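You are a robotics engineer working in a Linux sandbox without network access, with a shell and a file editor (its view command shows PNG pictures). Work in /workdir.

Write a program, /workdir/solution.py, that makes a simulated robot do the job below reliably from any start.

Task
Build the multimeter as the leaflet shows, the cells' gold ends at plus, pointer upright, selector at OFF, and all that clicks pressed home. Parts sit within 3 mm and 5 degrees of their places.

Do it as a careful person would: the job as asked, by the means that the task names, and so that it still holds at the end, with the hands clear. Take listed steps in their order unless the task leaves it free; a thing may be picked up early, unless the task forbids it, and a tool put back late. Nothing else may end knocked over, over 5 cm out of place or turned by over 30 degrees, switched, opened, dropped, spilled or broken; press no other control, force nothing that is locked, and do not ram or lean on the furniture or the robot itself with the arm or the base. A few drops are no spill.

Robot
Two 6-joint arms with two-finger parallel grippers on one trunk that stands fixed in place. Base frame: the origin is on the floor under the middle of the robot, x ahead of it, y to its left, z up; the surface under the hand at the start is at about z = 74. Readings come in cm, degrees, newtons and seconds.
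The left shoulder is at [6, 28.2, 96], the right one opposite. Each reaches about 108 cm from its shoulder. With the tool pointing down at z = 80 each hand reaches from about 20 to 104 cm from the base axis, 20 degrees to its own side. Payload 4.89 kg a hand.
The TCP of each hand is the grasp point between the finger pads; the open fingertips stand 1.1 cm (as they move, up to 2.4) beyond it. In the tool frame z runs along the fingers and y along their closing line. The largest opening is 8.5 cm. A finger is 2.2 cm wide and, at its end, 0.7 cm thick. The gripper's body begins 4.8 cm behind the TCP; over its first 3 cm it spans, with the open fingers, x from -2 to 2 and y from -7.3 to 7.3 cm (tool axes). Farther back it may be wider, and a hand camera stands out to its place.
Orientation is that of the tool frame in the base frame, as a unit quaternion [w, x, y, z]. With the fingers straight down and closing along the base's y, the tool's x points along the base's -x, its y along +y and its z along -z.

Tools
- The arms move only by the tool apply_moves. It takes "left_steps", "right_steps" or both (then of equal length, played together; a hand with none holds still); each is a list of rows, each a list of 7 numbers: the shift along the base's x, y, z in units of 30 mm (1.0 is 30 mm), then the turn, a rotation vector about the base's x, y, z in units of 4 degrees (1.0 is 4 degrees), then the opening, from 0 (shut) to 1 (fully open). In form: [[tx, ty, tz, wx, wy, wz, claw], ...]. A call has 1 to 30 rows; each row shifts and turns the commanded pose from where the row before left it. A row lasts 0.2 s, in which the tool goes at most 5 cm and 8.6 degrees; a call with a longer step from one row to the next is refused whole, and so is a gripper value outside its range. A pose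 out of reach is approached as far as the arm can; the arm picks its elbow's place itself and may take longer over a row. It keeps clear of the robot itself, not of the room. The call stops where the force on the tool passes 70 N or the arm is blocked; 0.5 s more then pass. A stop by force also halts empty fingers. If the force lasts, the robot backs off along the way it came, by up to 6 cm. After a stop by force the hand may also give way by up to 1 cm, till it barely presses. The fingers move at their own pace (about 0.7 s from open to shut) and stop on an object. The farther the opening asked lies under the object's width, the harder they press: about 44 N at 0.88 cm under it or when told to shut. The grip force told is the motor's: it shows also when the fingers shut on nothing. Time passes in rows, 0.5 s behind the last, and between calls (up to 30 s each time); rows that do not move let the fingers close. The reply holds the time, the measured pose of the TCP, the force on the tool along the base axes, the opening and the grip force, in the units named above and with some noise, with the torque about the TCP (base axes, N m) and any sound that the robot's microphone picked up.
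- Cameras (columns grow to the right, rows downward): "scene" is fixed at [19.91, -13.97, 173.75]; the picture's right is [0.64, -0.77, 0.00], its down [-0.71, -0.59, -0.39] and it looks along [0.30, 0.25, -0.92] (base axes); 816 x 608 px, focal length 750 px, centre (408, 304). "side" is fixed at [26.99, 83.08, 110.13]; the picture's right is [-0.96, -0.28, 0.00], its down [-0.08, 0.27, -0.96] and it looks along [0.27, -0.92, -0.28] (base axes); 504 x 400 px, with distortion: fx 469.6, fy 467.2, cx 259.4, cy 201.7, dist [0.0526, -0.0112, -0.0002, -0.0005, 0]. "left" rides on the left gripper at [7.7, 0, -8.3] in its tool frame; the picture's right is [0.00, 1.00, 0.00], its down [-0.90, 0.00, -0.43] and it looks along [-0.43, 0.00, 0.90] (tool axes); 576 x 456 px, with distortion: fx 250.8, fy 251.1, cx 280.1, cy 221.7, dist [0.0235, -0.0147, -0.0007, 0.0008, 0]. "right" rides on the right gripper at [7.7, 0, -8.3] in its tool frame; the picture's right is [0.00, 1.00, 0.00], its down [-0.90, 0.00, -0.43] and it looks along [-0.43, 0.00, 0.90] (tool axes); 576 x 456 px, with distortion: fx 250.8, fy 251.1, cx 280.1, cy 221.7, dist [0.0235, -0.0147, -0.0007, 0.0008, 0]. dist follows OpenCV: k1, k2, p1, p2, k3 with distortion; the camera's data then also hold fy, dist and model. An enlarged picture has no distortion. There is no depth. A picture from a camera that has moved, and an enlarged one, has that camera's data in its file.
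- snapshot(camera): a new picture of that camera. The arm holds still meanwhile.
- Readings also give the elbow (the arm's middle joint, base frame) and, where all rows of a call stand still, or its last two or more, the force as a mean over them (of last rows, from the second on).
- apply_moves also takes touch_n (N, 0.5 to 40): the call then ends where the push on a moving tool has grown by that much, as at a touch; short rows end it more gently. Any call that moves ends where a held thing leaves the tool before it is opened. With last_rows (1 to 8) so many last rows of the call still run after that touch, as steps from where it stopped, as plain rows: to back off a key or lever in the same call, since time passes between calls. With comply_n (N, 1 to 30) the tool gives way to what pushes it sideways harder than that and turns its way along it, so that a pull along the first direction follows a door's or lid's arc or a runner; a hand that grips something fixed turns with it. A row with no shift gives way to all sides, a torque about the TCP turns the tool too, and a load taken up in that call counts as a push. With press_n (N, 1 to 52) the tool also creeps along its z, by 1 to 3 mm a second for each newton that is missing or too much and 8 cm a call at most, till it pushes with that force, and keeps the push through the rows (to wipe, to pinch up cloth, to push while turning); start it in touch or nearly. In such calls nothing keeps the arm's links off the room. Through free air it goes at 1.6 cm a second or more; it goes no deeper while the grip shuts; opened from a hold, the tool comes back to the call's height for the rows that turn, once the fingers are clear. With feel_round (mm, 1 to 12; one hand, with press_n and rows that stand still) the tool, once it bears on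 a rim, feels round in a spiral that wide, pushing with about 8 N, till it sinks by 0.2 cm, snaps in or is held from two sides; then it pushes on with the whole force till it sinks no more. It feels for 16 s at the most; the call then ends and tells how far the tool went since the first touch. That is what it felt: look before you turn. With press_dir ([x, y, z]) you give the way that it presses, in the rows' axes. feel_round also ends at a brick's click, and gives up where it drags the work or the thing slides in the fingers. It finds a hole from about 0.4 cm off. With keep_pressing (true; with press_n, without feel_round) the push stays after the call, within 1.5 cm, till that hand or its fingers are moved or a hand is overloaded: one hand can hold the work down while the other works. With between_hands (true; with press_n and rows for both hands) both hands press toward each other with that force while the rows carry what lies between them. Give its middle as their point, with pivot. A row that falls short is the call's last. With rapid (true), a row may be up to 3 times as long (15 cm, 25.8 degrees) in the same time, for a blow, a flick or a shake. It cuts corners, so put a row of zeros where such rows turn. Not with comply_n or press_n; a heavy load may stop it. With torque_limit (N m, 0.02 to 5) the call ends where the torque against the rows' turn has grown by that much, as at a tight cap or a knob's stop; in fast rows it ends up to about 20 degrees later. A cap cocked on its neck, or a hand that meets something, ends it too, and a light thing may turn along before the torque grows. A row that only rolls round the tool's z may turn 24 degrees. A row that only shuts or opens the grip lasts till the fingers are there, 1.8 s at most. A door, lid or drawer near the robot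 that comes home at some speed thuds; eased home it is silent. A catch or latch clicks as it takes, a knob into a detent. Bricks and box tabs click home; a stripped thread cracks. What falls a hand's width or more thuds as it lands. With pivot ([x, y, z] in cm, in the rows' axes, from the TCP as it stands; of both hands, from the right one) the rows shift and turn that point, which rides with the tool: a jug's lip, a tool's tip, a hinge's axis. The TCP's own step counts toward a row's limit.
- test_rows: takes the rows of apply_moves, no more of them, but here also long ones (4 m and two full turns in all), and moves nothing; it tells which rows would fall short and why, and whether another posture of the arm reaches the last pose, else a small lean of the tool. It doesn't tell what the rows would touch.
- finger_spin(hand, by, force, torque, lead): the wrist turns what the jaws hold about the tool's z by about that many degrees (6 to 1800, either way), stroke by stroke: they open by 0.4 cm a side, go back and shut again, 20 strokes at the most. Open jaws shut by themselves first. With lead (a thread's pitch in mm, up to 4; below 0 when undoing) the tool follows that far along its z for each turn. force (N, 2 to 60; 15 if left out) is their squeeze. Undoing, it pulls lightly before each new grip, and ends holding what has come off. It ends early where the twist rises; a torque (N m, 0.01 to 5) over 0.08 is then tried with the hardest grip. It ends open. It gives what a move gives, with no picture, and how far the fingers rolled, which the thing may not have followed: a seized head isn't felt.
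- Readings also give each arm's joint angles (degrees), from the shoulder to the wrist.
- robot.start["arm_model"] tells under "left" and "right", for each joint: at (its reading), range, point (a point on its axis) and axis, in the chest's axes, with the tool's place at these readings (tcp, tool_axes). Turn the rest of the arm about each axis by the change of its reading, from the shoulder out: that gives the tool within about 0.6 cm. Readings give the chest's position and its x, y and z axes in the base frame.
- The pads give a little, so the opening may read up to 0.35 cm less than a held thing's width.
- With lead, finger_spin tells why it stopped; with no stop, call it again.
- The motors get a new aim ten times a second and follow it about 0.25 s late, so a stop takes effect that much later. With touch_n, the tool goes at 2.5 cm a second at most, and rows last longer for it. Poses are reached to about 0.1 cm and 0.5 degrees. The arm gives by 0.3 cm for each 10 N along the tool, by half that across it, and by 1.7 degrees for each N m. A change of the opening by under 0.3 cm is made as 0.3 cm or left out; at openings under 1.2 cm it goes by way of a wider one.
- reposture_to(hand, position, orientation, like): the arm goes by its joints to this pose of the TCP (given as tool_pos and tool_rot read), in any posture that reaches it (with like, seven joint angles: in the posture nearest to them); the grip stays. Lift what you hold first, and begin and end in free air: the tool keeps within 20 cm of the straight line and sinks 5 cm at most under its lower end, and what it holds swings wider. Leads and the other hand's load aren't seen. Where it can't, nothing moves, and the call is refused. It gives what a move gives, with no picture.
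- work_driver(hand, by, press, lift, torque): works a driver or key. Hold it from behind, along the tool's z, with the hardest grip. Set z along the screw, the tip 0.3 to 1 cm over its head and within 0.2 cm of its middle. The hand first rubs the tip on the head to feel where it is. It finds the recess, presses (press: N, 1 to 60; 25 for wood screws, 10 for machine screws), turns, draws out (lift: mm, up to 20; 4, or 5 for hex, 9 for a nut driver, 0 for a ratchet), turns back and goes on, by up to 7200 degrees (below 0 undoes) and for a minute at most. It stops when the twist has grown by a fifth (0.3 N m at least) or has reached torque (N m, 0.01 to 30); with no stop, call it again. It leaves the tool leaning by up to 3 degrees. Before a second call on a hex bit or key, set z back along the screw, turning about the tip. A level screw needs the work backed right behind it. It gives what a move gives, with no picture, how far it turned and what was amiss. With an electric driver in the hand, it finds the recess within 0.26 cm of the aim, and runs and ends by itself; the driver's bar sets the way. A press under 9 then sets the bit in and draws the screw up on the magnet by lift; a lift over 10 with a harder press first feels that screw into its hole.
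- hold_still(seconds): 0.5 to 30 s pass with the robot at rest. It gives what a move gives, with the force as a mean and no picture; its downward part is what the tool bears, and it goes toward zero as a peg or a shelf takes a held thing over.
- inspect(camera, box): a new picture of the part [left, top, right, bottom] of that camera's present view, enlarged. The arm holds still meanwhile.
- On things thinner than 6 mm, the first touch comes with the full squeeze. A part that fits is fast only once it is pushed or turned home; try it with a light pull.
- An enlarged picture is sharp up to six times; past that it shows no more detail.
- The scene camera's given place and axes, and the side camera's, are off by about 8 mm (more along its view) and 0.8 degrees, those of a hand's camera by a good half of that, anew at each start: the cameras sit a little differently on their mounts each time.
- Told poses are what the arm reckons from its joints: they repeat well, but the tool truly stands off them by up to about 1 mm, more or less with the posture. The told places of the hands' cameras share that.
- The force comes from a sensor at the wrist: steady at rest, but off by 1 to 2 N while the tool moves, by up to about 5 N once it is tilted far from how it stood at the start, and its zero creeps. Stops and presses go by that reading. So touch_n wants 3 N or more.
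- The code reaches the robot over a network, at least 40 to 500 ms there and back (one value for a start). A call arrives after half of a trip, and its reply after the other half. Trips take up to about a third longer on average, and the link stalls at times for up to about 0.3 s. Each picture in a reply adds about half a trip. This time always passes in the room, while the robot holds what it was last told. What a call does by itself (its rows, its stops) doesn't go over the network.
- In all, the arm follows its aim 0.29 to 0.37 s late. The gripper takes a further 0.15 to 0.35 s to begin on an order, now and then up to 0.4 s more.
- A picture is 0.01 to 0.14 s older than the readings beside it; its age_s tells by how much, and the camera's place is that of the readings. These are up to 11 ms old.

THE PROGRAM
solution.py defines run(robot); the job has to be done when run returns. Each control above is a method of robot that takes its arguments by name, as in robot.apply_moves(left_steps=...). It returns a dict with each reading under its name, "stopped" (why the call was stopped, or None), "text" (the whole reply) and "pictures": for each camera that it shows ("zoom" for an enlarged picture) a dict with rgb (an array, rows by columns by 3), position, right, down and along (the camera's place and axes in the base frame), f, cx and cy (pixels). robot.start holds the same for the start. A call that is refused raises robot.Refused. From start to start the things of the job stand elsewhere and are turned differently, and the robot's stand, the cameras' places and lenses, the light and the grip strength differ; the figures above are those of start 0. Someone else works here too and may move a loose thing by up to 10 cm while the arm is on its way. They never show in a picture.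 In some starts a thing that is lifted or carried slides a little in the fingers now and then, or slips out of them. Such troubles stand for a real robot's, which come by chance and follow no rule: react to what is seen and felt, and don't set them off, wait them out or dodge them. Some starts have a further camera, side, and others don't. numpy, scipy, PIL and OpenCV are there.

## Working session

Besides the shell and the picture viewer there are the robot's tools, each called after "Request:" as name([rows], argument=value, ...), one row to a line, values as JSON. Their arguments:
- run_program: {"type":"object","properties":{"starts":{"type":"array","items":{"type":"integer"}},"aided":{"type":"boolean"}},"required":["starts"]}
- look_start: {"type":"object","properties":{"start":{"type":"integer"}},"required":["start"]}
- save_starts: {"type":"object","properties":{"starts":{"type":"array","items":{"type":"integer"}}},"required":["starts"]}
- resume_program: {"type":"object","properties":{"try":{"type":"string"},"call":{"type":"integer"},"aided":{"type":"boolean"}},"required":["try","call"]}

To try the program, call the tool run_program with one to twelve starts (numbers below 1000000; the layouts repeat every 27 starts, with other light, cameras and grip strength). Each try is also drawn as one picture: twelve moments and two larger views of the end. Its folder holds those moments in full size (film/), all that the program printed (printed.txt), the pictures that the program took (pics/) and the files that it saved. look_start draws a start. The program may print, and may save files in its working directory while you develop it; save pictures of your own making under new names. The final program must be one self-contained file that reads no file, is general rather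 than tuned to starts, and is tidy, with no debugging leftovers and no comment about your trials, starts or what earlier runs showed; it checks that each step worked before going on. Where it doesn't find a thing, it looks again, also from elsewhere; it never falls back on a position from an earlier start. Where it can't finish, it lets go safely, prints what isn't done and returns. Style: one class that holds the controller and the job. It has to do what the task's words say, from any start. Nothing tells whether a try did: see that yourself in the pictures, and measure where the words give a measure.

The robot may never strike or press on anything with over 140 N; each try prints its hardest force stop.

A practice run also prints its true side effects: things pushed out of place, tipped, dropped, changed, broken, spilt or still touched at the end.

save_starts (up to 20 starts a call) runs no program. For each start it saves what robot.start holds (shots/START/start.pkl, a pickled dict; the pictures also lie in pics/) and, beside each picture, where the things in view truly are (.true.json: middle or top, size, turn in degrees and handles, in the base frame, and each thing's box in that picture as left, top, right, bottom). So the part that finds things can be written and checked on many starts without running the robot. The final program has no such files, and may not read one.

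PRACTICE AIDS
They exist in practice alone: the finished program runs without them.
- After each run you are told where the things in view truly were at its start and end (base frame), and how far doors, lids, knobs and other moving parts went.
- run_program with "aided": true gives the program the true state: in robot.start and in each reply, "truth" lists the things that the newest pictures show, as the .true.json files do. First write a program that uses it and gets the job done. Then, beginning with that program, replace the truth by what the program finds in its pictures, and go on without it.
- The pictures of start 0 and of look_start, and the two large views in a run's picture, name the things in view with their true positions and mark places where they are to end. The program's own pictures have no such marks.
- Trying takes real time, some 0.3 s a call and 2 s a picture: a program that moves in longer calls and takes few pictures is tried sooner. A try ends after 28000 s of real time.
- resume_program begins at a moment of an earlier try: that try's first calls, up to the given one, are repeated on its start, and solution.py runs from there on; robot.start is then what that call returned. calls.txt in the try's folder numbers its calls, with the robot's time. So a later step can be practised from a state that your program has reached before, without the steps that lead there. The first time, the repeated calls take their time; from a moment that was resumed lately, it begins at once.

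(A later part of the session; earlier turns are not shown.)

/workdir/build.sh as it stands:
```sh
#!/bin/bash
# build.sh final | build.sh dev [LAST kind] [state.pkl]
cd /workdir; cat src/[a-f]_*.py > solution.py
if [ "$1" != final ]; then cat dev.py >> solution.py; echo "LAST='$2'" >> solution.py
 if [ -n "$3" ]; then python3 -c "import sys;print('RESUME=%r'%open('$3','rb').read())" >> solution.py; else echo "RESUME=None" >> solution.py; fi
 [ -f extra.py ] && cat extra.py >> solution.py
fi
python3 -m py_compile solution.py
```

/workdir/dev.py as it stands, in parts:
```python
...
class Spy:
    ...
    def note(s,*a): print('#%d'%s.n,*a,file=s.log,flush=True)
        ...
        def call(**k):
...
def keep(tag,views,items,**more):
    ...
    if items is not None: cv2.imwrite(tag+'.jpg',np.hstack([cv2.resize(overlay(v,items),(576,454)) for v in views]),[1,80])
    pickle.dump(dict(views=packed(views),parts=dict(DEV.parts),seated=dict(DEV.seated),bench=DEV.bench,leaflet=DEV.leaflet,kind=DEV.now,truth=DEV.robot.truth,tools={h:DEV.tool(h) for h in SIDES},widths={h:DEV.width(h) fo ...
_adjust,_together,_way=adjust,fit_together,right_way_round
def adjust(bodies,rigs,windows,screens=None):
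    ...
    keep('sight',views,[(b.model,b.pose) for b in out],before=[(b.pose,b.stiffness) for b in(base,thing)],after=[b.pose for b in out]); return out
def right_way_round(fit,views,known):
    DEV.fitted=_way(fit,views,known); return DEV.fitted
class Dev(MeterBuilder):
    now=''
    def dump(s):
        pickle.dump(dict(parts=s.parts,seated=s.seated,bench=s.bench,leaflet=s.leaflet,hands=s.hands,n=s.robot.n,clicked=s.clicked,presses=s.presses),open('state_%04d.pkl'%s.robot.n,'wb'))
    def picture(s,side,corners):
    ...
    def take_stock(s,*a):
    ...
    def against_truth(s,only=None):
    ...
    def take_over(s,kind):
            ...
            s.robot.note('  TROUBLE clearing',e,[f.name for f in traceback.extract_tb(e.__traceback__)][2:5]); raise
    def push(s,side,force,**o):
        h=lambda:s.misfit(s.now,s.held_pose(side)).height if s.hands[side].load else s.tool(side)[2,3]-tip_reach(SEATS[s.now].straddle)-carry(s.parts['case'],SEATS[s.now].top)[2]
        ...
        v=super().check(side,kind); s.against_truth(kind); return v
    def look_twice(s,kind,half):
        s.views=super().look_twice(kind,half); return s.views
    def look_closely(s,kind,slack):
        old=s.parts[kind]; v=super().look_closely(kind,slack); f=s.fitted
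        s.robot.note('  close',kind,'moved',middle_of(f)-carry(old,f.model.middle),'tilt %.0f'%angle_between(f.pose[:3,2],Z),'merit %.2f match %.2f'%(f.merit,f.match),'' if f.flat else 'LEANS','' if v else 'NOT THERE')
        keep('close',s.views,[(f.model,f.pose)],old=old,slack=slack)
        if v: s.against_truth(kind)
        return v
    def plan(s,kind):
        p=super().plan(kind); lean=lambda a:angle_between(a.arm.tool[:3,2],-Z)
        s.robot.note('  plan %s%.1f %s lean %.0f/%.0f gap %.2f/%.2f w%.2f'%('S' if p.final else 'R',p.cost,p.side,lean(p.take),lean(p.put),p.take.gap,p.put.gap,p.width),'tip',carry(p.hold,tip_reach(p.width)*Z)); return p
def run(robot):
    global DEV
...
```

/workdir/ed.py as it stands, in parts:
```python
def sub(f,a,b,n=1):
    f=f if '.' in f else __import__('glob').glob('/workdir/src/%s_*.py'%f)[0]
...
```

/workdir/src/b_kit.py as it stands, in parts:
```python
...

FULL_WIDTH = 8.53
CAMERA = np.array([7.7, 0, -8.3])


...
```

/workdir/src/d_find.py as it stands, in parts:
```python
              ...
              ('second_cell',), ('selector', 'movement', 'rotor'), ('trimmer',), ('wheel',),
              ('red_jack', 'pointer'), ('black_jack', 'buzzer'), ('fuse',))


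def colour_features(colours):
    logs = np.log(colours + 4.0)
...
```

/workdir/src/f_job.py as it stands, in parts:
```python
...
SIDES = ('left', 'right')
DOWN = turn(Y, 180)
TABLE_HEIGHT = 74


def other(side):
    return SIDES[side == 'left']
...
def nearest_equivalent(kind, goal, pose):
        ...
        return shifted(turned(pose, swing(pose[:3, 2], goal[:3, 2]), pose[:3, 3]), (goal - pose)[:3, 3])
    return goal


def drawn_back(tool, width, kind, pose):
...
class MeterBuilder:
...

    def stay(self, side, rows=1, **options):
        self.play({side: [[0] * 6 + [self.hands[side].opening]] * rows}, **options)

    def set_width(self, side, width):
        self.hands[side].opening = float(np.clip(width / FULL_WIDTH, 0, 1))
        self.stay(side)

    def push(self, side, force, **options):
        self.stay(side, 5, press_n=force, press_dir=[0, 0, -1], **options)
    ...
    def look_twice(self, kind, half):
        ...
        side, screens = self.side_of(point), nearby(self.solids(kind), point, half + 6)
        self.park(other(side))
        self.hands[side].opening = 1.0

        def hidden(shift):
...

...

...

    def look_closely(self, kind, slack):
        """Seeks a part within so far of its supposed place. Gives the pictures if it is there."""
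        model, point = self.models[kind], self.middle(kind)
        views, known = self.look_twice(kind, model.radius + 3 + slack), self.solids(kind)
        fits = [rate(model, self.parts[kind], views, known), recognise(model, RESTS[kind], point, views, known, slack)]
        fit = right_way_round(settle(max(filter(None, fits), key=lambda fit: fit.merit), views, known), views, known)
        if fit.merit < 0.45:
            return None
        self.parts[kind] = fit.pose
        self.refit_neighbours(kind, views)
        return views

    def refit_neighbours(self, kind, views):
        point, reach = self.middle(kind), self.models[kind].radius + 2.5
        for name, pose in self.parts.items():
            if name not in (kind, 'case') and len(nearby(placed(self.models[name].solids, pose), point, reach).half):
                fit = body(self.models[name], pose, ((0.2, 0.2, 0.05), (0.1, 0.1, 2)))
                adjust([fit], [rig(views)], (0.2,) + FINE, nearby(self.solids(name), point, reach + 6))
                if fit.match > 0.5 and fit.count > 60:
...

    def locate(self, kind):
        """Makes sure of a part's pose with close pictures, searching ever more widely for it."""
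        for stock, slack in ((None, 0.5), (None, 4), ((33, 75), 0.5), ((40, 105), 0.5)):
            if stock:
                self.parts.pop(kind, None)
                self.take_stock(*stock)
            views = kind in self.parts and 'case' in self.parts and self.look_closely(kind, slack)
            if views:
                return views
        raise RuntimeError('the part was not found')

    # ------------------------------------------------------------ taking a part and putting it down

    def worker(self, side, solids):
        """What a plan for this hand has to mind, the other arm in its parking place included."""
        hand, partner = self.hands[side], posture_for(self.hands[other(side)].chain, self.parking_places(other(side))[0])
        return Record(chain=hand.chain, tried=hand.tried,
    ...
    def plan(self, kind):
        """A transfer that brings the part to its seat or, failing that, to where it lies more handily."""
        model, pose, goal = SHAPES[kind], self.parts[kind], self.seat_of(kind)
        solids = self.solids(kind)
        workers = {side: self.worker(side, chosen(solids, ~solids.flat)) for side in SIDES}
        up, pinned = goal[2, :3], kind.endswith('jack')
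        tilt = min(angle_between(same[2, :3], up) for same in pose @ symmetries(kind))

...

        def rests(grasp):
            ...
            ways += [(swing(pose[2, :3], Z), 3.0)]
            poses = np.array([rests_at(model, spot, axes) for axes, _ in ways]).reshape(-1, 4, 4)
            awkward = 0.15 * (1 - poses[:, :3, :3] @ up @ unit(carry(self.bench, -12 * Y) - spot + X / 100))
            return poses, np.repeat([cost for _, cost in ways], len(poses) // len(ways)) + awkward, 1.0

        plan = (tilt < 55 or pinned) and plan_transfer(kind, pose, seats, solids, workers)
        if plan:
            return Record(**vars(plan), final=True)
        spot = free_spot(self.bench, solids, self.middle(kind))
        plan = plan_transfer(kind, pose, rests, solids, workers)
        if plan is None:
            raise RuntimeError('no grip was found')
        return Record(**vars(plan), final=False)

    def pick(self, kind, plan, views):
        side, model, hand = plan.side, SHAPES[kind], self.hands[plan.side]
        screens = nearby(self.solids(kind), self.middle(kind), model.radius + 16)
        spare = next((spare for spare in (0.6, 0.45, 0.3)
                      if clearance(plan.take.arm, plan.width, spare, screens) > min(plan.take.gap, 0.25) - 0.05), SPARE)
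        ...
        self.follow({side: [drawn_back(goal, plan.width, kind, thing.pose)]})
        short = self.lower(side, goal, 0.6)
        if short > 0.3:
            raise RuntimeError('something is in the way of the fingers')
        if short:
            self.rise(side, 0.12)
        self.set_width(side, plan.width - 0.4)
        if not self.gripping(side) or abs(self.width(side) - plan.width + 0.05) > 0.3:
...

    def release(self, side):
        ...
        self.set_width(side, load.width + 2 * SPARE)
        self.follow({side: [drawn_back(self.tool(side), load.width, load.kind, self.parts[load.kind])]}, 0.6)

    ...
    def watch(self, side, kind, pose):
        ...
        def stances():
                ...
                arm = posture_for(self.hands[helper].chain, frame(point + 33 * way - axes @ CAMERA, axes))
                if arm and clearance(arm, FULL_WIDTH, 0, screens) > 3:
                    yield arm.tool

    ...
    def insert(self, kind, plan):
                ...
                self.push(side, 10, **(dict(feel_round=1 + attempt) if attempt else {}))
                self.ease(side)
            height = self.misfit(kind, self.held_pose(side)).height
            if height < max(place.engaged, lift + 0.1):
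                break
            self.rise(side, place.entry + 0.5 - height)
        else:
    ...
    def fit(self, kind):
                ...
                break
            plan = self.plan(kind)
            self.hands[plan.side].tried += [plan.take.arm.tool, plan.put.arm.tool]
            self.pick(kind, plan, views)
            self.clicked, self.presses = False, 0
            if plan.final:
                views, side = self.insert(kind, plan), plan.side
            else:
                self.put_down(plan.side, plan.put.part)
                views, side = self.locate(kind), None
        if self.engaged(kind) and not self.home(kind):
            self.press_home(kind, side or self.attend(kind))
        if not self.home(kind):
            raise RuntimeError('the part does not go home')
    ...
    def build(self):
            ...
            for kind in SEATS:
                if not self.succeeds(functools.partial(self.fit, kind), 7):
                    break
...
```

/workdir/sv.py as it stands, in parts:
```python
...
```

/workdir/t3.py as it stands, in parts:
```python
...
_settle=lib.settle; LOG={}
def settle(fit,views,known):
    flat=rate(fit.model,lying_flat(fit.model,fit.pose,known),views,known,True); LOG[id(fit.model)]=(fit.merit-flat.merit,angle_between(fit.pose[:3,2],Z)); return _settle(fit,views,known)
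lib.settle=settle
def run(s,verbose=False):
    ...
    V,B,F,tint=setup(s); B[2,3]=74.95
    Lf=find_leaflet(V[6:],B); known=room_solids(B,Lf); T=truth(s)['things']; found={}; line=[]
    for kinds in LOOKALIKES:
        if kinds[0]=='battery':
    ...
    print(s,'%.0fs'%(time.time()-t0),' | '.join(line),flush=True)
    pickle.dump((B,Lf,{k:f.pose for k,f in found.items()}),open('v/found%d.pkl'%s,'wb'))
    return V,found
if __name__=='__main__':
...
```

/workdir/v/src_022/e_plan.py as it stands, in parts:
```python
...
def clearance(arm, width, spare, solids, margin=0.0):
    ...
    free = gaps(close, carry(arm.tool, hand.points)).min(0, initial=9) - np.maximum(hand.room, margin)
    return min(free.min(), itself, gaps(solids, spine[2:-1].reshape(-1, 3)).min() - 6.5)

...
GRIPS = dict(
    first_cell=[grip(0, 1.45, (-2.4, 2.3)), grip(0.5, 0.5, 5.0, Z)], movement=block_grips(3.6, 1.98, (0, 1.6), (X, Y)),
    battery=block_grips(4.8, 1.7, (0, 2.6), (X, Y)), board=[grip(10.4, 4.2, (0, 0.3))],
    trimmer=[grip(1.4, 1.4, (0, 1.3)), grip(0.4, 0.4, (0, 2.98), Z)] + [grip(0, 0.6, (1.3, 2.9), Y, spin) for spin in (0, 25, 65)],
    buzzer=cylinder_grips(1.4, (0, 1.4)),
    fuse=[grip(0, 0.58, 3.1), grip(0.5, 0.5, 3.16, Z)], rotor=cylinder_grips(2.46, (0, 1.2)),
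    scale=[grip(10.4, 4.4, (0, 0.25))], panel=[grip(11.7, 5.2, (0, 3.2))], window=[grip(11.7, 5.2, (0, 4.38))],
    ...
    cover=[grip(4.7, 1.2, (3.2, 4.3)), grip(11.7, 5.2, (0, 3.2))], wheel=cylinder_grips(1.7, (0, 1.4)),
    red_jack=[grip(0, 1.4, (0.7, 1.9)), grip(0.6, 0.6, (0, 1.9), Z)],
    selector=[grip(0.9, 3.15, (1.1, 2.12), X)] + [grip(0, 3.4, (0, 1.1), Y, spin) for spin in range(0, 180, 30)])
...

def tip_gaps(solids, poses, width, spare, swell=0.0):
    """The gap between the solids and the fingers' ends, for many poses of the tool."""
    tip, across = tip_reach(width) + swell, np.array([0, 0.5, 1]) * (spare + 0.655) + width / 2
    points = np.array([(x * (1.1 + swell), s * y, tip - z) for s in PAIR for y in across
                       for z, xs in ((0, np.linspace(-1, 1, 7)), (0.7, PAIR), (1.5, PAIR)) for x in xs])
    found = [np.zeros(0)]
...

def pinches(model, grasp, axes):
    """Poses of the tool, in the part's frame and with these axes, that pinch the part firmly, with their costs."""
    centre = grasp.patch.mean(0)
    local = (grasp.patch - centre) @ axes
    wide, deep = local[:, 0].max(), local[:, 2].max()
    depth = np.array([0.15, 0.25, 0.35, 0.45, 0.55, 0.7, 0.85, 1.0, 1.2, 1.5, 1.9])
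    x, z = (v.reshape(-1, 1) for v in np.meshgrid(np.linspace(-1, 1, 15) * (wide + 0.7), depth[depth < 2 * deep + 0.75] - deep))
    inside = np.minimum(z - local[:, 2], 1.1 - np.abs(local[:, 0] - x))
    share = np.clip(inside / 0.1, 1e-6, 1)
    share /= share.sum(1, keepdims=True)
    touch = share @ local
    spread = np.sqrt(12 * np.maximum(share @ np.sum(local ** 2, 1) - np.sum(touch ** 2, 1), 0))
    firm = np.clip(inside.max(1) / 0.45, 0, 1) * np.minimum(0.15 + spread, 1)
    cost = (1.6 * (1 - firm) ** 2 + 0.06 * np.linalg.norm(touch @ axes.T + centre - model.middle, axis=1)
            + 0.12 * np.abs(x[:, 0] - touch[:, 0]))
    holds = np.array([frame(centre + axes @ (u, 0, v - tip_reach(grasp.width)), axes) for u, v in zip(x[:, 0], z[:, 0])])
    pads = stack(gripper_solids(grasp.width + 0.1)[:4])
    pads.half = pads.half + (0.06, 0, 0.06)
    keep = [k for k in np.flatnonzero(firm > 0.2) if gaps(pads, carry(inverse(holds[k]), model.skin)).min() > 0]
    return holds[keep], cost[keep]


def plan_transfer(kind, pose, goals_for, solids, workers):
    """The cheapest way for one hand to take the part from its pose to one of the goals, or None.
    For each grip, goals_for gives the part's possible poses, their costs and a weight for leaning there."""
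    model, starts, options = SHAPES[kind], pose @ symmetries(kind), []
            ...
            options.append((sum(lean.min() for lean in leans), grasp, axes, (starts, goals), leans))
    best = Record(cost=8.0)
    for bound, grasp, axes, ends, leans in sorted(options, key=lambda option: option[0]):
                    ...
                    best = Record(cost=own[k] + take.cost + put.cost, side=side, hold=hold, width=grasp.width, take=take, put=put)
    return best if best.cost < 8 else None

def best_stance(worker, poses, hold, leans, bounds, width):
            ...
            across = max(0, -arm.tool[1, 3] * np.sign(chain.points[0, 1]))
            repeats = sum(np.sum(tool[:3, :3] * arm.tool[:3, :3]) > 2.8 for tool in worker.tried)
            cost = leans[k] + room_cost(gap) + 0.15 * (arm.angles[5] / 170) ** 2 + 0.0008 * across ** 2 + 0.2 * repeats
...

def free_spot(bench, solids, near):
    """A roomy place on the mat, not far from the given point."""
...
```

```bash
cd /workdir; cat > e1.py <<'EOF'
from ed import *
# ---- finding
sub('d',"""              ('red_jack', 'pointer'), ('black_jack', 'buzzer'), ('fuse',))
""","""              ('red_jack', 'pointer'), ('black_jack', 'buzzer'), ('fuse',))
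# From afar, these can pass for one another.
CONFUSABLE = (('panel', 'cover', 'window'), ('red_jack', 'black_jack', 'buzzer'))
""")
method('look_closely','''
    def look_closely(self, kind, slack):
        """Seeks a part within so far of its supposed place, and gives the best fit. If what lies there
        is plainly another part, it is noted as that."""
        model = self.models[kind]
        views = self.look_twice(kind, model.radius + 3 + slack)
        fit = examine(model, RESTS[kind], self.parts[kind], views, self.solids(kind), slack)
        for rival in next((kinds for kinds in CONFUSABLE if kind in kinds and fit.merit < 0.8), ()):
            if rival != kind and rival not in self.seated:
                better = examine(SHAPES[rival], RESTS[rival], fit.pose, views, self.solids(kind, rival), 0.5)
                if better.merit > max(fit.merit + 0.1, 0.6) and overlap(fit, better):
                    self.parts[rival] = better.pose
                    del self.parts[kind]
                    return better
        if fit.merit > LIKELY:
            self.parts[kind] = fit.pose
        return fit
''')
method('locate','''
    def locate(self, kind):
        """Makes sure of a part's pose with close pictures, searching ever more widely for it. Gives the pictures."""
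        for stock, needed in ((None, 0.7), ((33, 75), 0.6), ((40, 105), 0.5)):
            if stock:
                self.parts.pop(kind, None)
                self.take_stock(*stock)
            for slack in (0.5, 4, 0.5):
                fit = kind in self.parts and 'case' in self.parts and self.look_closely(kind, slack)
                if not fit or kind not in self.parts or slack > 1 and fit.merit < LIKELY:
                    break
                if slack < 1 and fit.merit > LIKELY and fit.match > needed:
                    self.refit_neighbours(kind, fit.views)
                    return fit.views
        raise RuntimeError('the part was not found')
''')
sub('f',"TABLE_HEIGHT = 74\n","TABLE_HEIGHT = 74\n# A fit with more merit than this is worth believing.\nLIKELY = 0.45\n")
# ---- planning
sub('e',"    return min(free.min(), itself, gaps(solids, spine[2:-1].reshape(-1, 3)).min() - 6.5)",
"    links = gaps(solids, spine[2:-1].reshape(-1, 3)).min(0).reshape(4, -1).min(1) - (9, 9, 9, 6.5)\n    return min(free.min(), itself, links.min())")
sub('e',"grip(0.5, 0.5, 5.0, Z)","grip(0.35, 0.35, 5.0, Z)")
sub('e',"grip(0.4, 0.4, (0, 2.98), Z)","grip(0.25, 0.25, (0, 2.98), Z)")
sub('e',"grip(0.5, 0.5, 3.16, Z)","grip(0.25, 0.25, 3.16, Z)")
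sub('e',"grip(0.6, 0.6, (0, 1.9), Z)","grip(0.4, 0.4, (0, 1.9), Z)")
func('e','pinches','''
def pinches(model, grasp, axes):
    """Poses of the tool, in the part's frame and with these axes, that pinch the part firmly, with their costs.
    A part that the pads barely overlap would squirt out of them."""
    centre = grasp.patch.mean(0)
    local = (grasp.patch - centre) @ axes
    wide, deep = local[:, 0].max(), local[:, 2].max()
    depth = np.array([0.25, 0.32, 0.4, 0.48, 0.58, 0.7, 0.85, 1.0, 1.2, 1.5, 1.9])
    x, z = (v.reshape(-1, 1) for v in np.meshgrid(np.linspace(-1, 1, 15) * (wide + 0.7), depth[depth < 2 * deep + 0.75] - deep))
    inside = 0.5 - np.hypot(np.maximum(np.abs(local[:, 0] - x) - 0.6, 0), np.maximum(local[:, 2] - z + 0.5, 0))
    share, bite = np.clip(inside / 0.1, 1e-6, 1), inside.max(1)
    share /= share.sum(1, keepdims=True)
    touch = share @ local
    spread = np.sqrt(12 * np.maximum(share @ np.sum(local ** 2, 1) - np.sum(touch ** 2, 1), 0))
    cost = (1.6 * np.maximum(0.85 - spread, 0) ** 2 + 30 * (0.5 - bite) ** 2 + 0.12 * np.abs(x[:, 0] - touch[:, 0])
            + 0.06 * np.linalg.norm(touch @ axes.T + centre - model.middle, axis=1))
    holds = np.array([frame(centre + axes @ (u, 0, v - tip_reach(grasp.width)), axes) for u, v in zip(x[:, 0], z[:, 0])])
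    pads = stack(gripper_solids(grasp.width + 0.1)[:4])
    pads.half = pads.half + (0.06, 0, 0.06)
    keep = [k for k in np.flatnonzero((bite > 0.2) & (spread > 0.1)) if gaps(pads, carry(inverse(holds[k]), model.skin)).min() > 0]
    return holds[keep], cost[keep]
''')
sub('e',"            repeats = sum(np.sum(tool[:3, :3] * arm.tool[:3, :3]) > 2.8 for tool in worker.tried)",
"            repeats = sum(turn_between(tool, arm.tool) < 26 and np.linalg.norm((tool - arm.tool)[:3, 3]) < 9 for tool in worker.tried)")
sub('e','''def tip_gaps(solids, poses, width, spare, swell=0.0):
    """The gap between the solids and the fingers' ends, for many poses of the tool."""
    tip, across = tip_reach(width) + swell, np.array([0, 0.5, 1]) * (spare + 0.655) + width / 2
    points = np.array([(x * (1.1 + swell), s * y, tip - z) for s in PAIR for y in across
''','''def obstacles(solids):
    """What the fingers have to keep clear of. They may graze the ground."""
    solids = chosen(solids, ~solids.flat)
    solids.centre[solids.tone <= TABLE] -= 0.2 * Z
    return solids


def tip_gaps(solids, poses, width, spare):
    """The gap between the solids and the fingers' ends, for many poses of the tool."""
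    tip, across = tip_reach(width), np.array([0, 0.5, 1]) * (spare + 0.655) + width / 2
    points = np.array([(1.1 * x, s * y, tip - z) for s in PAIR for y in across
''')
sub('f',"""        solids = self.solids(kind)
        workers = {side: self.worker(side, chosen(solids, ~solids.flat)) for side in SIDES}
""","""        solids = obstacles(self.solids(kind))
        workers = {side: self.worker(side, solids) for side in SIDES}
""")
sub('f',"""            poses = np.array([rests_at(model, spot, axes) for axes, _ in ways]).reshape(-1, 4, 4)
            awkward = 0.15 * (1 - poses[:, :3, :3] @ up @ unit(carry(self.bench, -12 * Y) - spot + X / 100))
            return poses, np.repeat([cost for _, cost in ways], len(poses) // len(ways)) + awkward, 1.0
""","""            poses = np.array([rests_at(model, spot, axes) for axes, _ in ways]).reshape(-1, 4, 4)
            awkward = 0.15 * (1 - poses[:, :3, :3] @ up @ unit(carry(self.bench, -12 * Y) - spot + X / 100))
            drop = (poses[:, 2, :3] @ skin_of(model.bulk, 0.3).T).min(1) + poses[:, 2, 3] - spot[2]
            return poses, np.repeat([cost for _, cost in ways], len(poses) // len(ways)) + awkward + 2.5 * drop - 0.1, 1.0
""")
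# ---- moving
sub('f','''    def stay(self, side, rows=1, **options):''','''    def back_off(self, side, goal):
        """Draws an empty hand away from a part. That can pass for a lost hold, which stops the first call."""
        if self.play({side: rows_along(self.tool(side), [goal], self.hands[side].opening, 0.6)}):
            self.follow({side: [goal]}, 0.6)

    def stay(self, side, rows=1, **options):''')
sub('f',"        self.play({side: [[0] * 6 + [self.hands[side].opening]] * rows}, **options)","        return self.play({side: [[0] * 6 + [self.hands[side].opening]] * rows}, **options)")
sub('f',"""        self.hands[side].opening = float(np.clip(width / FULL_WIDTH, 0, 1))
        self.stay(side)
""","""        self.hands[side].opening = float(np.clip(width / FULL_WIDTH, 0, 1))
        if self.stay(side) and self.stay(side):
            raise RuntimeError('the hand presses on something')
""")
sub('f',"""                return goal
        raise RuntimeError(f'no free way""","""                return goal
            self.hands[side].tried += [goal] * 6
        raise RuntimeError(f'no free way""")
sub('f',"""        self.follow({side: [drawn_back(self.tool(side), load.width, load.kind, self.parts[load.kind])]}, 0.6)""","""        self.back_off(side, drawn_back(self.tool(side), load.width, load.kind, self.parts[load.kind]))""")
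sub('f',"""        self.ease(side)
        self.follow({side: [above]}, 0.6)
""","""        self.ease(side)
        if (self.tool(side) - touch)[2, 3] < 0.1:
            self.parts[kind] = nearest_equivalent(kind, self.seat_of(kind), self.parts[kind])
        self.back_off(side, above)
""")
sub('f',"functools.partial(self.fit, kind), 7)","functools.partial(self.fit, kind), 10)")
sub('dev.py',"bench=DEV.bench,leaflet=DEV.leaflet,","bench=DEV.bench,leaflet=DEV.leaflet,brink=DEV.brink,")
sub('dev.py',"bench=s.bench,leaflet=s.leaflet,","bench=s.bench,leaflet=s.leaflet,brink=s.brink,")
sub('dev.py',"_adjust,_together,_way=adjust,fit_together,right_way_round","_adjust,_together=adjust,fit_together")
sub('dev.py',"""def right_way_round(fit,views,known):
    DEV.fitted=_way(fit,views,known); return DEV.fitted
""","")
sub('dev.py',"""    def look_twice(s,kind,half):
        s.views=super().look_twice(kind,half); return s.views
""","")
sub('dev.py',"old=s.parts[kind]; v=super().look_closely(kind,slack); f=s.fitted","old=s.parts[kind]; f=super().look_closely(kind,slack); v=kind in s.parts and f.merit>LIKELY")
sub('dev.py',"'' if v else 'NOT THERE')","'' if v else 'NOT THERE' if kind in s.parts else 'NOT THERE, RIVAL')")
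sub('dev.py',"keep('close',s.views,","keep('close',f.views,")
sub('dev.py',"""        if v: s.against_truth(kind)
        return v
""","""        if v: s.against_truth(kind)
        return f
""")
EOF
python3 e1.py; cat lib.py | head -20; sed -n 1,200p runs/022*start10/log.txt | grep -n "fuse" | head; . ./f.sh; type f g | head -20
```

```text
import glob,pickle,json,time,sys
for f in sorted(glob.glob('/workdir/src/[a-f]_*.py')): exec(compile(open(f).read(),f,'exec'))
np.set_printoptions(precision=3,suppress=True,linewidth=170)
from sv import rundir,truth
def mkview(f,mount=np.eye(4)):
    v=pickle.load(open(f,'rb')); told=frame(v['position'],Rotation.from_matrix(np.array([v['right'],v['down'],v['along']]).T).as_matrix())
    tool=frame(*v['tool']); w=v.get('width') or 8.53
    return Record(pose=told@mount,focal=v['f'],centre=np.array([v['cx'],v['cy']]),image=cv2.GaussianBlur(v['rgb'].astype('f4'),(0,0),.8),rgb=v['rgb'],hand=placed(stack(gripper_solids(w)),tool),tool=tool,width=w)
def draw(v,items,gain=1.,im=None,screens=None):
    if im is None: im=np.clip(v.image[...,::-1]*gain,0,255).astype('u1').copy()
    for m,T in items:
        s=outline(m,T,v,screens)
        if len(s.points)<3: continue
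        o,d,px=edge_offsets(v,s,.04)
        for k,p in enumerate(pixels(v,s.points)): cv2.circle(im,(int(p[0]*8),int(p[1]*8)),6,(0,0,255) if abs(o[k])>.025+.6*px or d[k]<.1 else (0,255,0),-1,cv2.LINE_AA,3)
    return im
def grid(ims,cols,out='/workdir/v/a.png',size=(576,454)):
    ims=[cv2.resize(i,size,interpolation=cv2.INTER_AREA) for i in ims]; ims+=[ims[0]*0]*(-len(ims)%cols); cv2.imwrite(out,np.vstack([np.hstack(ims[i:i+cols]) for i in range(0,len(ims),cols)]))
f is a function
f () 
{ 
    awk -v a=$2 -v b=$3 '{n=substr($1,2)+0} n>=a&&n<=b' runs/022_start$1/log.txt | grep -v "^#[0-9]* *[lr] \[" | grep "${4:-close\|plan\|TROU\|STOCK\|truth\|push}" | cut -c1-${5:-150}
}
g is a function
g () 
{ 
    awk -v a=$2 -v b=$3 '{n=substr($1,2)+0} n>=a&&n<=b' runs/022_start$1/log.txt | grep -v "fit pick" | sed 's/stopped in row/row/; s/{.touch_n.: 5}/T/' | cut -c1-${4:-190}
}
```

```bash
cd /workdir; cat > e2.py <<'EOF'
from ed import *
sub('f',"DOWN = turn(Y, 180)\n","")
sub('b',"FULL_WIDTH = 8.53\n","FULL_WIDTH = 8.53\nDOWN = turn(Y, 180)\n")
sub('e','''def free_spot(bench''','''def plan_drag(model, pose, worker):
    """Poses in which the shut fingertips, bearing on top of a part, draw it into the open, or None."""
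    skin, bulk, solids = carry(pose, model.skin[::3]), carry(pose, skin_of(model.bulk, 0.15)), worker.solids
    top = bulk[bulk[:, 2] > bulk[:, 2].max() - 0.1].mean(0)
    crests = solids.centre[:, 2] + np.sum(np.abs(solids.axes[:, 2]) * solids.half, 1)
    fences = chosen(solids, crests > skin[:, 2].min() + 0.15)

    def room(way):
        found = np.array([gaps(fences, skin + step * way).min() for step in (0.5, 1.5, 3)])
        return np.sum(np.minimum(found, 1.5) + 4 * np.minimum(found, 0))

    ways = sorted((turn(Z, heading) @ X for heading in range(0, 360, 20)), key=room, reverse=True)[:4]
    for way, ahead, yaw in itertools.product(ways, (0, 0.4, 0.8), range(-90, 90, 15)):
        path = [frame(top + (ahead + step) * way + tip_reach(0) * Z, turn(Z, yaw) @ DOWN) for step in (0, 1.5, 3)]
        if all(arm and clearance(arm, 0, 0, solids) > 0.1 for arm in (posture_for(worker.chain, tool) for tool in path)):
            return path
    return None


def free_spot(bench''')
sub('f','''        """A transfer that brings the part to its seat or, failing that, to where it lies more handily."""''','''        """A transfer that brings the part to its seat or, failing that, to where it lies more handily, or None."""''')
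sub('f',"""        if plan is None:
            raise RuntimeError('no grip was found')
        return Record(**vars(plan), final=False)
""","""        return plan and Record(**vars(plan), final=False)

    def drag(self, kind):
        \"\"\"Draws a part out of a place where it can't be gripped.\"\"\"
        side = self.side_of(self.middle(kind))
        path = plan_drag(SHAPES[kind], self.parts[kind], self.worker(side, obstacles(self.solids(kind))))
        if path is None:
            raise RuntimeError('no grip was found')
        self.park(other(side))
        self.set_width(side, 0)
        self.travel(side, [drawn_back(path[0], 0, kind, self.parts[kind])])
        if self.lower(side, shifted(path[0], -0.3 * Z), 0.8) < 0.7:
            shift = (path[-1] - path[0])[:3, 3]
            self.play({side: rows_along(np.eye(4), [frame(shift)], 0, 0.25)}, press_n=5, press_dir=[0, 0, -1])
            self.parts[kind] = shifted(self.parts[kind], 0.7 * shift)
        self.back_off(side, shifted(self.tool(side), 4 * Z))
""")
sub('f',"        screens = nearby(self.solids(kind), self.middle(kind), model.radius + 16)\n","        screens = nearby(obstacles(self.solids(kind)), self.middle(kind), model.radius + 16)\n")
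sub('f',"""        short = self.lower(side, goal, 0.6)
        if short > 0.3:
            raise RuntimeError('something is in the way of the fingers')
        if short:
            self.rise(side, 0.12)
""","""        if self.lower(side, shifted(goal, -0.08 * Z), 0.6) > 0.26:
            raise RuntimeError('something is in the way of the fingers')
""")
sub('f',"clearance(arm, FULL_WIDTH, 0, screens) > 3:","clearance(arm, FULL_WIDTH, 0, screens, 2.5) > 1.5:")
sub('f',"""            plan = self.plan(kind)
            self.hands[plan.side].tried += [plan.take.arm.tool, plan.put.arm.tool]
            self.pick(kind, plan, views)
            self.clicked, self.presses = False, 0
            if plan.final:
                views, side = self.insert(kind, plan), plan.side
            else:
                self.put_down(plan.side, plan.put.part)
                views, side = self.locate(kind), None
""","""            plan = self.plan(kind)
            self.clicked, self.presses = False, 0
            if not plan:
                self.drag(kind)
            else:
                self.pick(kind, plan, views)
                if plan.final:
                    views, side = self.insert(kind, plan), plan.side
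                    continue
                self.put_down(plan.side, plan.put.part)
            views, side = self.locate(kind), None
""")
sub('f',"""        self.park(other(side))
        hand.opening = (plan.width + 2 * spare) / FULL_WIDTH
""","""        hand.tried += [plan.take.arm.tool, plan.put.arm.tool]
        self.park(other(side))
        hand.opening = (plan.width + 2 * spare) / FULL_WIDTH
""")
sub('dev.py',"""        p=super().plan(kind); lean""","""        p=super().plan(kind)
        if not p: s.robot.note('  plan NONE -> drag'); return p
        lean""")
sub('dev.py',"""    def push(s,side,force,**o):""","""    def rise(s,side,height):
        if traceback.extract_stack()[-2].name=='pick': s.robot.note('  gripped, tip in part',carry(s.hands[side].load.hold,tip_reach(s.hands[side].load.width)*Z))
        super().rise(side,height)
    def push(s,side,force,**o):""")
EOF
python3 e2.py; ./build.sh dev; cat > t9.py <<'EOF'
from lib import *
def bite(kind,p):
    best=-1
    for g in GRIPS[kind]:
        if abs(g.width-p.width)<1e-6 and abs(g.axes[:,1]@p.hold[:3,1])>.999:
            l=carry(inverse(p.hold),g.patch); best=max(best,(0.5-np.hypot(np.maximum(np.abs(l[:,0])-.6,0),np.maximum(l[:,2]-tip_reach(p.width)+.5,0))).max())
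    return best
for s in map(int,sys.argv[1:]):
    start=pickle.load(open('shots/%d/start.pkl'%s,'rb'))
    m=MeterBuilder(Record(start=start)); m.bench,m.leaflet,m.parts=pickle.load(open('v/found%d.pkl'%s,'rb')); m.brink=m.bench@frame((0,-23,-.9))
    out=[]; T0=time.time()
    for k in SEATS:
        if k not in m.parts: m.parts[k]=m.seat_of(k); m.take_over(k); out.append(k+':missing'); continue
        line=''; p=None; low=1
        for n in range(4):
            t0=time.time()
            p=m.plan(k)
            if not p: line+=' FAIL'; break
            lean=lambda a:angle_between(a.arm.tool[:3,2],-Z); low=min(low,bite(k,p))
            line+=' %s%.1f%s %.0f/%.0f g%.2f/%.2f b%.2f w%.1f'%('S' if p.final else 'R',p.cost,p.side[0],lean(p.take),lean(p.put),p.take.gap,p.put.gap,bite(k,p),p.width)+(' %.0fs'%(time.time()-t0) if time.time()-t0>12 else '')
            if p.final: break
            q=p.put.part; up=np.argmax(np.abs(q[2,:3])); A=swing(q[:3,up]*np.sign(q[2,up]),Z)@q[:3,:3]; c=carry(q,SHAPES[k].middle)
            m.parts[k]=frame(c*(1,1,0)+m.bench[2,3]*Z-A@SHAPES[k].middle*(1,1,0)-(SHAPES[k].skin@A.T)[:,2].min()*Z,A)
        if len(sys.argv)==2 or p is None or not p.final or n>2 or low<.33 or max(float(x[1:4]) for x in line.split() if x[0] in 'RS')>3.5: out.append(k+':'+line)
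        m.parts[k]=m.seat_of(k); m.take_over(k)
    print(s,'%.0fs'%(time.time()-T0),('\n' if len(sys.argv)==2 else ' | ').join(out),flush=True)
EOF
export OMP_NUM_THREADS=1; python3 t9.py 10 & python3 t9.py 9 > v/o9; wait; cat v/o9
```

```text
10 17s first_cell: S0.8l 0/0 g0.41/0.16 b0.48 w1.4
second_cell: S0.6l 0/0 g0.38/0.25 b0.48 w1.4
movement: R1.5l 10/56 g0.20/0.09 b0.50 w3.6 S0.1l 0/0 g1.18/0.50 b0.50 w3.6
battery: S0.1l 0/0 g1.20/0.45 b0.50 w4.8
board: S1.4l 30/30 g0.19/0.21 b0.49 w4.2
trimmer: R0.7l 40/38 g0.45/0.28 b0.50 w1.4 S0.1l 0/0 g0.88/0.29 b0.50 w1.4
buzzer: S0.1r 0/0 g0.78/0.25 b0.50 w1.4
fuse: S1.3r 0/0 g0.12/0.08 b0.48 w3.2
rotor: S0.0r 0/0 g0.24/0.30 b0.50 w2.5
scale: S0.1l 0/0 g0.36/0.23 b0.50 w4.4
pointer: S0.2l 0/0 g0.49/0.29 b0.50 w1.3
panel: S0.3r 0/0 g2.27/0.19 b0.50 w5.2
window: S0.2r 0/0 g3.66/0.32 b0.50 w5.2
cover: S0.1l 0/0 g3.45/0.66 b0.50 w1.2
red_jack: R3.9r 5/20 g0.07/0.26 b0.48 w1.9 S1.7r 60/30 g0.18/0.22 b0.48 w1.4
black_jack: S2.4l 20/70 g0.11/0.20 b0.40 w1.4
wheel: S0.1l 0/0 g0.56/0.32 b0.50 w1.7
selector: S0.2r 0/0 g1.30/0.42 b0.50 w0.9
9 50s first_cell: S0.6l 0/0 g0.48/0.24 b0.48 w1.4
second_cell: S1.2l 18/10 g0.54/0.23 b0.40 w1.4
movement: R0.8l 40/38 g0.27/0.33 b0.50 w3.6 S0.1l 0/0 g1.10/0.48 b0.50 w3.6
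battery: S0.1l 0/0 g1.24/0.44 b0.50 w4.8
board: S1.6l 20/20 g0.24/0.10 b0.50 w4.2
trimmer: R3.2r 20/20 g0.26/0.58 b0.50 w1.4 17s R0.7r 40/50 g0.40/0.24 b0.50 w1.4 S0.0r 0/0 g1.81/0.75 b0.50 w0.6
buzzer: S0.1r 0/0 g0.87/0.22 b0.50 w1.4
fuse: S2.6r 13/42 g0.24/0.05 b0.35 w0.6
rotor: S0.6r 14/40 g0.48/0.25 b0.50 w2.5
scale: S0.1l 0/0 g0.32/0.21 b0.50 w4.4
pointer: S0.2r 0/0 g0.52/0.30 b0.50 w1.3
panel: S0.2r 0/0 g1.57/0.18 b0.50 w5.2
window: S0.2r 0/0 g3.64/0.25 b0.50 w5.2
cover: S0.1l 0/0 g3.47/0.66 b0.50 w1.2
red_jack: S2.0r 50/40 g0.18/0.21 b0.40 w1.4
black_jack: S2.2l 50/40 g0.18/0.17 b0.40 w1.4
wheel: R1.3r 50/16 g0.10/0.27 b0.46 w1.7 S0.1r 0/0 g0.49/0.30 b0.50 w1.7
selector: S0.1r 0/0 g1.42/0.34 b0.50 w0.9
```

```bash
cd /workdir; export OMP_NUM_THREADS=1; python3 t9.py 0 1 2 3 4 5 6 7 8 11 12 13 > v/o1 & python3 t9.py 14 15 16 17 18 19 20 21 22 23 24 25 26 > v/o2; wait; cat v/o1 v/o2
```

```text
0 32s 
1 34s fuse: FAIL
2 30s 
3 24s 
4 54s first_cell: S3.6l 33/30 g0.05/0.21 b0.27 w1.4 15s
5 14s 
6 38s first_cell: S2.8l 19/10 g0.08/0.25 b0.29 w1.4 15s
7 26s 
8 36s 
11 24s 
12 30s red_jack: R4.5r 20/20 g0.07/0.26 b0.40 w1.9 S2.5r 40/50 g0.08/0.18 b0.40 w1.4
13 21s 
14 51s 
15 41s 
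16 37s 
17 32s fuse: S4.5r 20/25 g0.06/0.11 b0.21 w0.6
18 57s 
19 31s 
20 52s 
21 34s buzzer: R3.8r 10/5 g0.07/0.52 b0.48 w1.4 R0.9r 40/26 g0.21/0.27 b0.49 w1.4 S0.1r 0/0 g0.73/0.24 b0.50 w1.4
22 62s trimmer: R3.6l 0/0 g0.30/0.32 b0.50 w3.0 29s R0.8l 50/40 g0.28/0.33 b0.50 w1.4 S0.0l 0/0 g0.88/0.30 b0.50 w1.4
23 24s 
24 36s 
25 31s 
26 14s 
```

```bash
cd /workdir; cat t18.py; cat > t23.py <<'EOF'
from lib import *
for s,k in [(1,'fuse'),(17,'fuse'),(4,'first_cell'),(6,'first_cell')]:
    B,L,P=pickle.load(open('v/found%d.pkl'%s,'rb'))
    print(s,k,'in bench',carry(inverse(B),carry(P[k],SHAPES[k].middle)),'axis',B[:3,:3].T@P[k][:3,2])
    for n,p in P.items():
        g=gaps(placed(SHAPES[n].solids,p),carry(P[k],SHAPES[k].skin)).min()
        if n!=k and g<1.5: print('   ',n,'%.2f'%g,carry(inverse(B),carry(p,SHAPES[n].middle)))
EOF
python3 t23.py; ls runs | tail -40 | tr '\n' ' '
```

```text
from t17 import *
import lib,collections
_pf,_cl=lib.posture_for,lib.clearance
for s,k in [(int(a.split(':')[0]),a.split(':')[1]) for a in sys.argv[1:]]:
    m=setup(s,k); Bi=inverse(m.bench); print(s,k,'at',carry(Bi,m.middle(k)),'base',m.middle(k),'axes z',Bi[:3,:3]@m.parts[k][:3,2],'y',Bi[:3,:3]@m.parts[k][:3,1],'robot',Bi[:3,3])
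    S=m.solids(k); S=chosen(S,~S.flat); g=gaps(S,carry(m.parts[k],SHAPES[k].skin)).min(1)
    for i in np.argsort(g)[:4]: print('   near',S.tone[i],carry(Bi,S.centre[i]),S.half[i],'%.2f'%g[i])
    C=collections.Counter(); c=m.middle(k)
    def pf(chain,tool,seed=None):
        a=_pf(chain,tool,seed)
        if np.linalg.norm(tool[:3,3]-c)<4: C['ik',chain.points[0,1]>0,a is not None]+=1
        return a
    def cl(arm,width,spare,solids,margin=0):
        r=_cl(arm,width,spare,solids,margin)
        if r<=.04:
            hand=probes(round(width,2),spare); G=gaps(solids,carry(arm.tool,hand.points))-hand.room; co=bones(arm)[2:]; G2=gaps(solids,np.linspace(co[:-1],co[1:],6).reshape(-1,3))-6.5
            w,GG=('hand',G) if G.min()<G2.min() else ('arm',G2); i=GG.min(1).argmin()
            C['take' if np.linalg.norm(arm.tool[:3,3]-c)<4 else 'put',w,str(carry(Bi,solids.centre[i]).round(0))]+=1
        return r
    lib.posture_for,lib.clearance=pf,cl
    try: p=m.plan(k); print('  plan',p.cost,p.final)
    except RuntimeError as e: print('  ',e)
    lib.posture_for,lib.clearance=_pf,_cl
    print('  ',C.most_common(8))
1 fuse in bench [ 18.344 -16.58    0.635] axis [-0.777 -0.63  -0.   ]
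17 fuse in bench [ 27.715 -12.665   0.285] axis [ 0.863  0.506 -0.   ]
4 first_cell in bench [-18.755 -18.779   0.72 ] axis [-0.399 -0.917  0.   ]
    second_cell 0.02 [-16.454 -17.708   1.068]
6 first_cell in bench [-29.091 -15.082   0.719] axis [ 0.41  -0.912 -0.   ]
011_start15 011_start16 011_start17 011_start18 011_start19 011_start20 011_start21 011_start22 011_start23 011_start24 011_start25 011_start26 012_start4 013_start4 014_start0 014_start8 015_start3 016_start3 017_start3 018_start10 018_start14 018_start3 019_start10 019_start15 019_start18 019_start4 020_start4 021_start18 022_start0 022_start10 022_start12 022_start13 022_start19 022_start21 022_start22 022_start23 022_start3 022_start4 022_start8 022_start9 
```

```bash
cd /workdir; cat > e3.py <<'EOF'
from ed import *
func('e','obstacles','''
def obstacles(solids):
    """What the fingers have to keep clear of. They may graze the ground and the boards on it."""
    solids = chosen(solids, ~solids.flat)
    solids.centre[(solids.tone <= WOOD) & (solids.half[:, :2].min(1) > 1.3)] -= 0.2 * Z
    return solids
''')
sub('e',"(bite > 0.2)","(bite > 0.23)")
sub('f',"""        plan = (tilt < 55 or pinned) and plan_transfer(kind, pose, seats, solids, workers)
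        if plan:
            return Record(**vars(plan), final=True)
        spot = free_spot(self.bench, solids, self.middle(kind))
        plan = plan_transfer(kind, pose, rests, solids, workers)
        return plan and Record(**vars(plan), final=False)
""","""        spot = free_spot(self.bench, solids, self.middle(kind))
        direct = (tilt < 55 or pinned) and plan_transfer(kind, pose, seats, solids, workers, 8)
        detour = plan_transfer(kind, pose, rests, solids, workers, direct.cost - 2.2 if direct else 8)
        return (detour or direct) and Record(**vars(detour or direct), final=not detour)
""")
sub('e',"def plan_transfer(kind, pose, goals_for, solids, workers):","def plan_transfer(kind, pose, goals_for, solids, workers, limit):")
sub('e',"to one of the goals, or None.\n","to one of the goals, or None\n    if all cost more than the limit. ")
sub('e',"limit.     For each grip, goals_for gives the part's possible poses, their costs and a weight for leaning there.","limit. For each grip, goals_for gives the part's possible poses, their\n    costs and a weight for leaning there.")
sub('e',"best = Record(cost=8.0)","best = Record(cost=limit)")
sub('e',"return best if best.cost < 8 else None","return best if best.cost < limit else None")
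EOF
python3 e3.py; export OMP_NUM_THREADS=1; python3 t9.py 1 4 6 8 18 > v/o1 & (python3 t9.py 17 | grep -v "S0\.[0-9][lr] 0/0"; python3 t9.py 12 14 20 ) > v/o2; wait; cat v/o1 v/o2
```

```text
1 37s fuse: R5.4l 10/10 g0.07/0.21 b0.32 w0.6 13s S1.3r 0/0 g0.12/0.07 b0.48 w3.2
4 56s 
6 37s 
8 33s 
18 48s 
17 36s first_cell: S0.7l 18/0 g0.89/0.24 b0.48 w1.4
second_cell: S0.7r 1/0 g0.35/0.24 b0.48 w1.4
board: S1.4l 20/20 g0.19/0.17 b0.50 w4.2
fuse: R1.2r 0/12 g0.08/0.29 b0.40 w0.6 12s S1.3r 0/0 g0.12/0.07 b0.48 w3.2
rotor: S0.3r 37/0 g0.42/0.30 b0.50 w2.5
red_jack: R2.5r 15/0 g0.10/0.53 b0.40 w1.4 S1.6r 60/30 g0.29/0.24 b0.48 w1.4
black_jack: S2.6r 30/60 g0.07/0.22 b0.40 w1.4
wheel: S0.1r 5/0 g0.39/0.29 b0.50 w1.7
12 31s red_jack: R4.5r 20/20 g0.07/0.26 b0.40 w1.9 S2.5r 40/50 g0.08/0.18 b0.40 w1.4
14 50s 
20 48s 
```

```bash
cd /workdir; python3 - <<'EOF'
from ed import *
sub('t3.py',"""def settle(fit,views,known):
    flat=rate(fit.model,lying_flat(fit.model,fit.pose,known),views,known,True); LOG[id(fit.model)]=(fit.merit-flat.merit,angle_between(fit.pose[:3,2],Z)); return _settle(fit,views,known)""","""def settle(fit,known):
    flat=rate(fit.model,lying_flat(fit.model,fit.pose,known),fit.views,known,True); LOG[id(fit.model)]=(fit.merit-flat.merit,angle_between(fit.pose[:3,2],Z)); return _settle(fit,known)""")
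sub('t3.py',"Lf=find_leaflet(V[6:],B); known=room_solids(B,Lf)","Lf=find_border(V[6:],B,(14,24),lambda logs:logs.min(-1)); Br=find_border(V[:6],B,(-26,-20),lambda logs:logs[...,1]-logs[...,0]); known=room_solids(B,Lf,Br)")
sub('t3.py',"known=room_solids(B,Lf)\n","known=room_solids(B,Lf,Br)\n")
sub('t3.py',"    pickle.dump((B,Lf,{k:f.pose for k,f in found.items()}),open('v/found%d.pkl'%s,'wb'))\n","")
EOF
cat > t24.py <<'EOF'
from st import *
for f in sorted(sum((glob.glob('runs/%s/*survey.pkl'%r) for r in sys.argv[1:]),[])):
    t0=time.time(); d,m,V=scene(f); old=dict(m.parts); first=not d['kind']
    m.parts={'case':old['case']} if m.seated else {}
    m.identify(V,LOOKALIKES); line=[]
    for k in ['case',*SEATS]:
        if k in m.seated: continue
        if k not in m.parts: line.append(k+':NONE'+('' if k in old else '(too)')); continue
        fit=rate(m.models[k],m.parts[k],V,m.solids(k)); e=versus(k,m.parts[k],d['truth']) if k!='case' else None
        mv=np.linalg.norm(carry(old[k],m.models[k].middle)-m.middle(k)) if k in old else -1
        if e and (e[0]>.4 or e[1]>15) or fit.merit<.55 or not e and not 0<=mv<.5: line.append('%s:m%.2f/%.2f'%(k,fit.merit,fit.match)+(' e%.1f t%.0f'%e if e else '')+(' mv%.1f'%mv if not 0<=mv<.5 else ''))
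    print(f[9:-11],'%.0fs'%(time.time()-t0),' | '.join(line),flush=True)
EOF
export OMP_NUM_THREADS=1; python3 t3.py $(seq 0 13) > v/o1 2>&1 & python3 t3.py $(seq 14 26) > v/o2 2>&1; wait; cat v/o1 v/o2
```

```text
0 33s L264/0 | case:e0.5 m0.80 t0/0(1 d-0.00) | board:e0.4 m0.72 t0/0(1 d0.02) | scale:e0.4 m0.97 t0/0(1 d0.00) | cover:e0.4 m0.69 t0/0(1 d0.02) | battery:e0.1 m0.80 t180/0(1 d0.04) | movement:m0.52 t0 d0.04 | wheel:e0.1 m0.48 t0/0(4 d0.02)
1 37s L349/0 | case:e0.5 m0.71 t0/0(1 d0.01) | cover:e0.5 m0.63 t0/0(1 d-0.01) | trimmer:e0.3 m0.72 t90/79(60 d0.05) | pointer:m0.55 t27 d0.26
2 40s L328/0 | board:e0.2 m0.45 t0/0(0 d0.04) | wheel:e0.1 m0.81 t2/0(2 d0.15)
3 37s L506/0 | wheel:e0.1 m0.93 t5/0(5 d0.20)
4 35s L472/0 | battery:e0.1 m0.91 t180/0(0 d0.01) | selector:e0.1 m0.79 t0/0(178 d-0.05) YAW-23 | wheel:e0.1 m0.93 t5/0(5 d0.16)
5 39s L524/0 | cover:e0.8 m0.65 t0/0(0 d0.02)
6 38s L355/0 | case:e0.5 m0.79 t0/0(0 d0.00) | first_cell:e0.4 m0.79 t90/90(85 d0.02) | rotor:NONE | movement:m0.49 t90 d0.06 | wheel:e0.1 m0.91 t2/0(2 d0.13)
7 36s L365/0 | cover:e0.3 m0.58 t0/0(2 d0.02) | first_cell:e0.3 m0.94 t107/90(107 d0.18) | second_cell:e0.1 m0.84 t69/90(69 d0.20) | wheel:e0.1 m0.91 t6/0(6 d0.11)
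8 37s L425/0 | rotor:e0.2 m0.63 t41/41(41 d0.31) | trimmer:e0.1 m0.62 t9/10(9 d0.24)
9 41s L549/0 | battery:e0.1 m0.90 t180/0(1 d0.00) | first_cell:e0.3 m0.82 t75/90(75 d0.16) | rotor:e0.3 m0.74 t152/28(28 d0.24) | fuse:e0.2 m0.80 t63/90(63 d0.24)
10 37s L376/0 | battery:e0.1 m0.90 t180/0(0 d-0.00)
11 40s L511/0 | selector:e0.2 m0.69 t180/0(178 d-0.04) YAW87 | rotor:e0.1 m0.88 t180/0(1 d0.02)
12 37s L397/0 | board:e0.4 m0.80 t0/0(1 d0.01) | scale:e0.3 m0.91 t0/0(1 d0.06) | cover:e0.3 m0.75 t0/0(2 d-0.12) | rotor:e0.1 m0.70 t148/33(32 d0.29) | wheel:e0.1 m0.94 t6/0(6 d0.15) | pointer:m0.90 t180 d0.06
13 36s L481/0 | battery:e0.1 m0.91 t180/0(1 d-0.00) | selector:e0.1 m0.80 t31/31(31 d0.17) | black_jack:NONE | buzzer:e0.3 m0.69 t148/90(148 d0.14)
14 39s L357/0 | movement:m0.54 t90 d0.00 | trimmer:e0.4 m0.69 t111/90(111 d0.24) | red_jack:e0.4 m0.63 t90/90(93 d-0.01) | fuse:e0.6 m0.71 t64/90(64 d0.19)
15 42s L530/0 | wheel:e0.2 m0.92 t6/0(6 d0.15)
16 40s L374/0 | case:e0.5 m0.71 t0/0(0 d-0.02) | wheel:e0.1 m0.92 t2/0(2 d0.18) | pointer:m0.93 t180 d0.01 | fuse:e0.6 m0.60 t72/90(72 d0.24)
17 40s L509/0 | rotor:e0.2 m0.86 t37/37(37 d0.32) | wheel:e0.1 m0.92 t5/0(5 d0.20)
18 37s L389/0 | movement:m0.54 t90 d0.01 | buzzer:e38.0 m0.30 t0/0(179 d0.00) | fuse:NONE
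19 38s L500/0 | panel:e0.4 m0.75 t0/0(0 d-0.08) | rotor:e0.2 m0.75 t151/30(29 d0.20) | wheel:e0.3 m0.91 t178/180(2 d0.16) | fuse:NONE
20 42s L504/0
21 33s L335/0 | wheel:e0.1 m0.93 t6/0(6 d0.12) | fuse:e0.6 m0.68 t108/90(69 d0.19)
22 37s L411/0 | second_cell:e0.7 m0.72 t115/90(114 d0.26) | wheel:e0.1 m0.87 t5/0(5 d0.16)
23 37s L326/0 | wheel:e0.1 m0.93 t6/0(6 d0.13) | pointer:m0.89 t19 d0.17 | fuse:e0.6 m0.73 t67/90(67 d0.11)
24 39s L464/0 | rotor:e0.2 m0.65 t38/38(38 d0.20) | pointer:m0.95 t0 d0.17
25 39s L0/484 | second_cell:e0.5 m0.75 t90/90(105 d0.09) | wheel:e0.1 m0.94 t5/0(5 d0.23)
26 37s L501/0 | selector:e0.2 m0.66 t0/32(36 d0.08)
```

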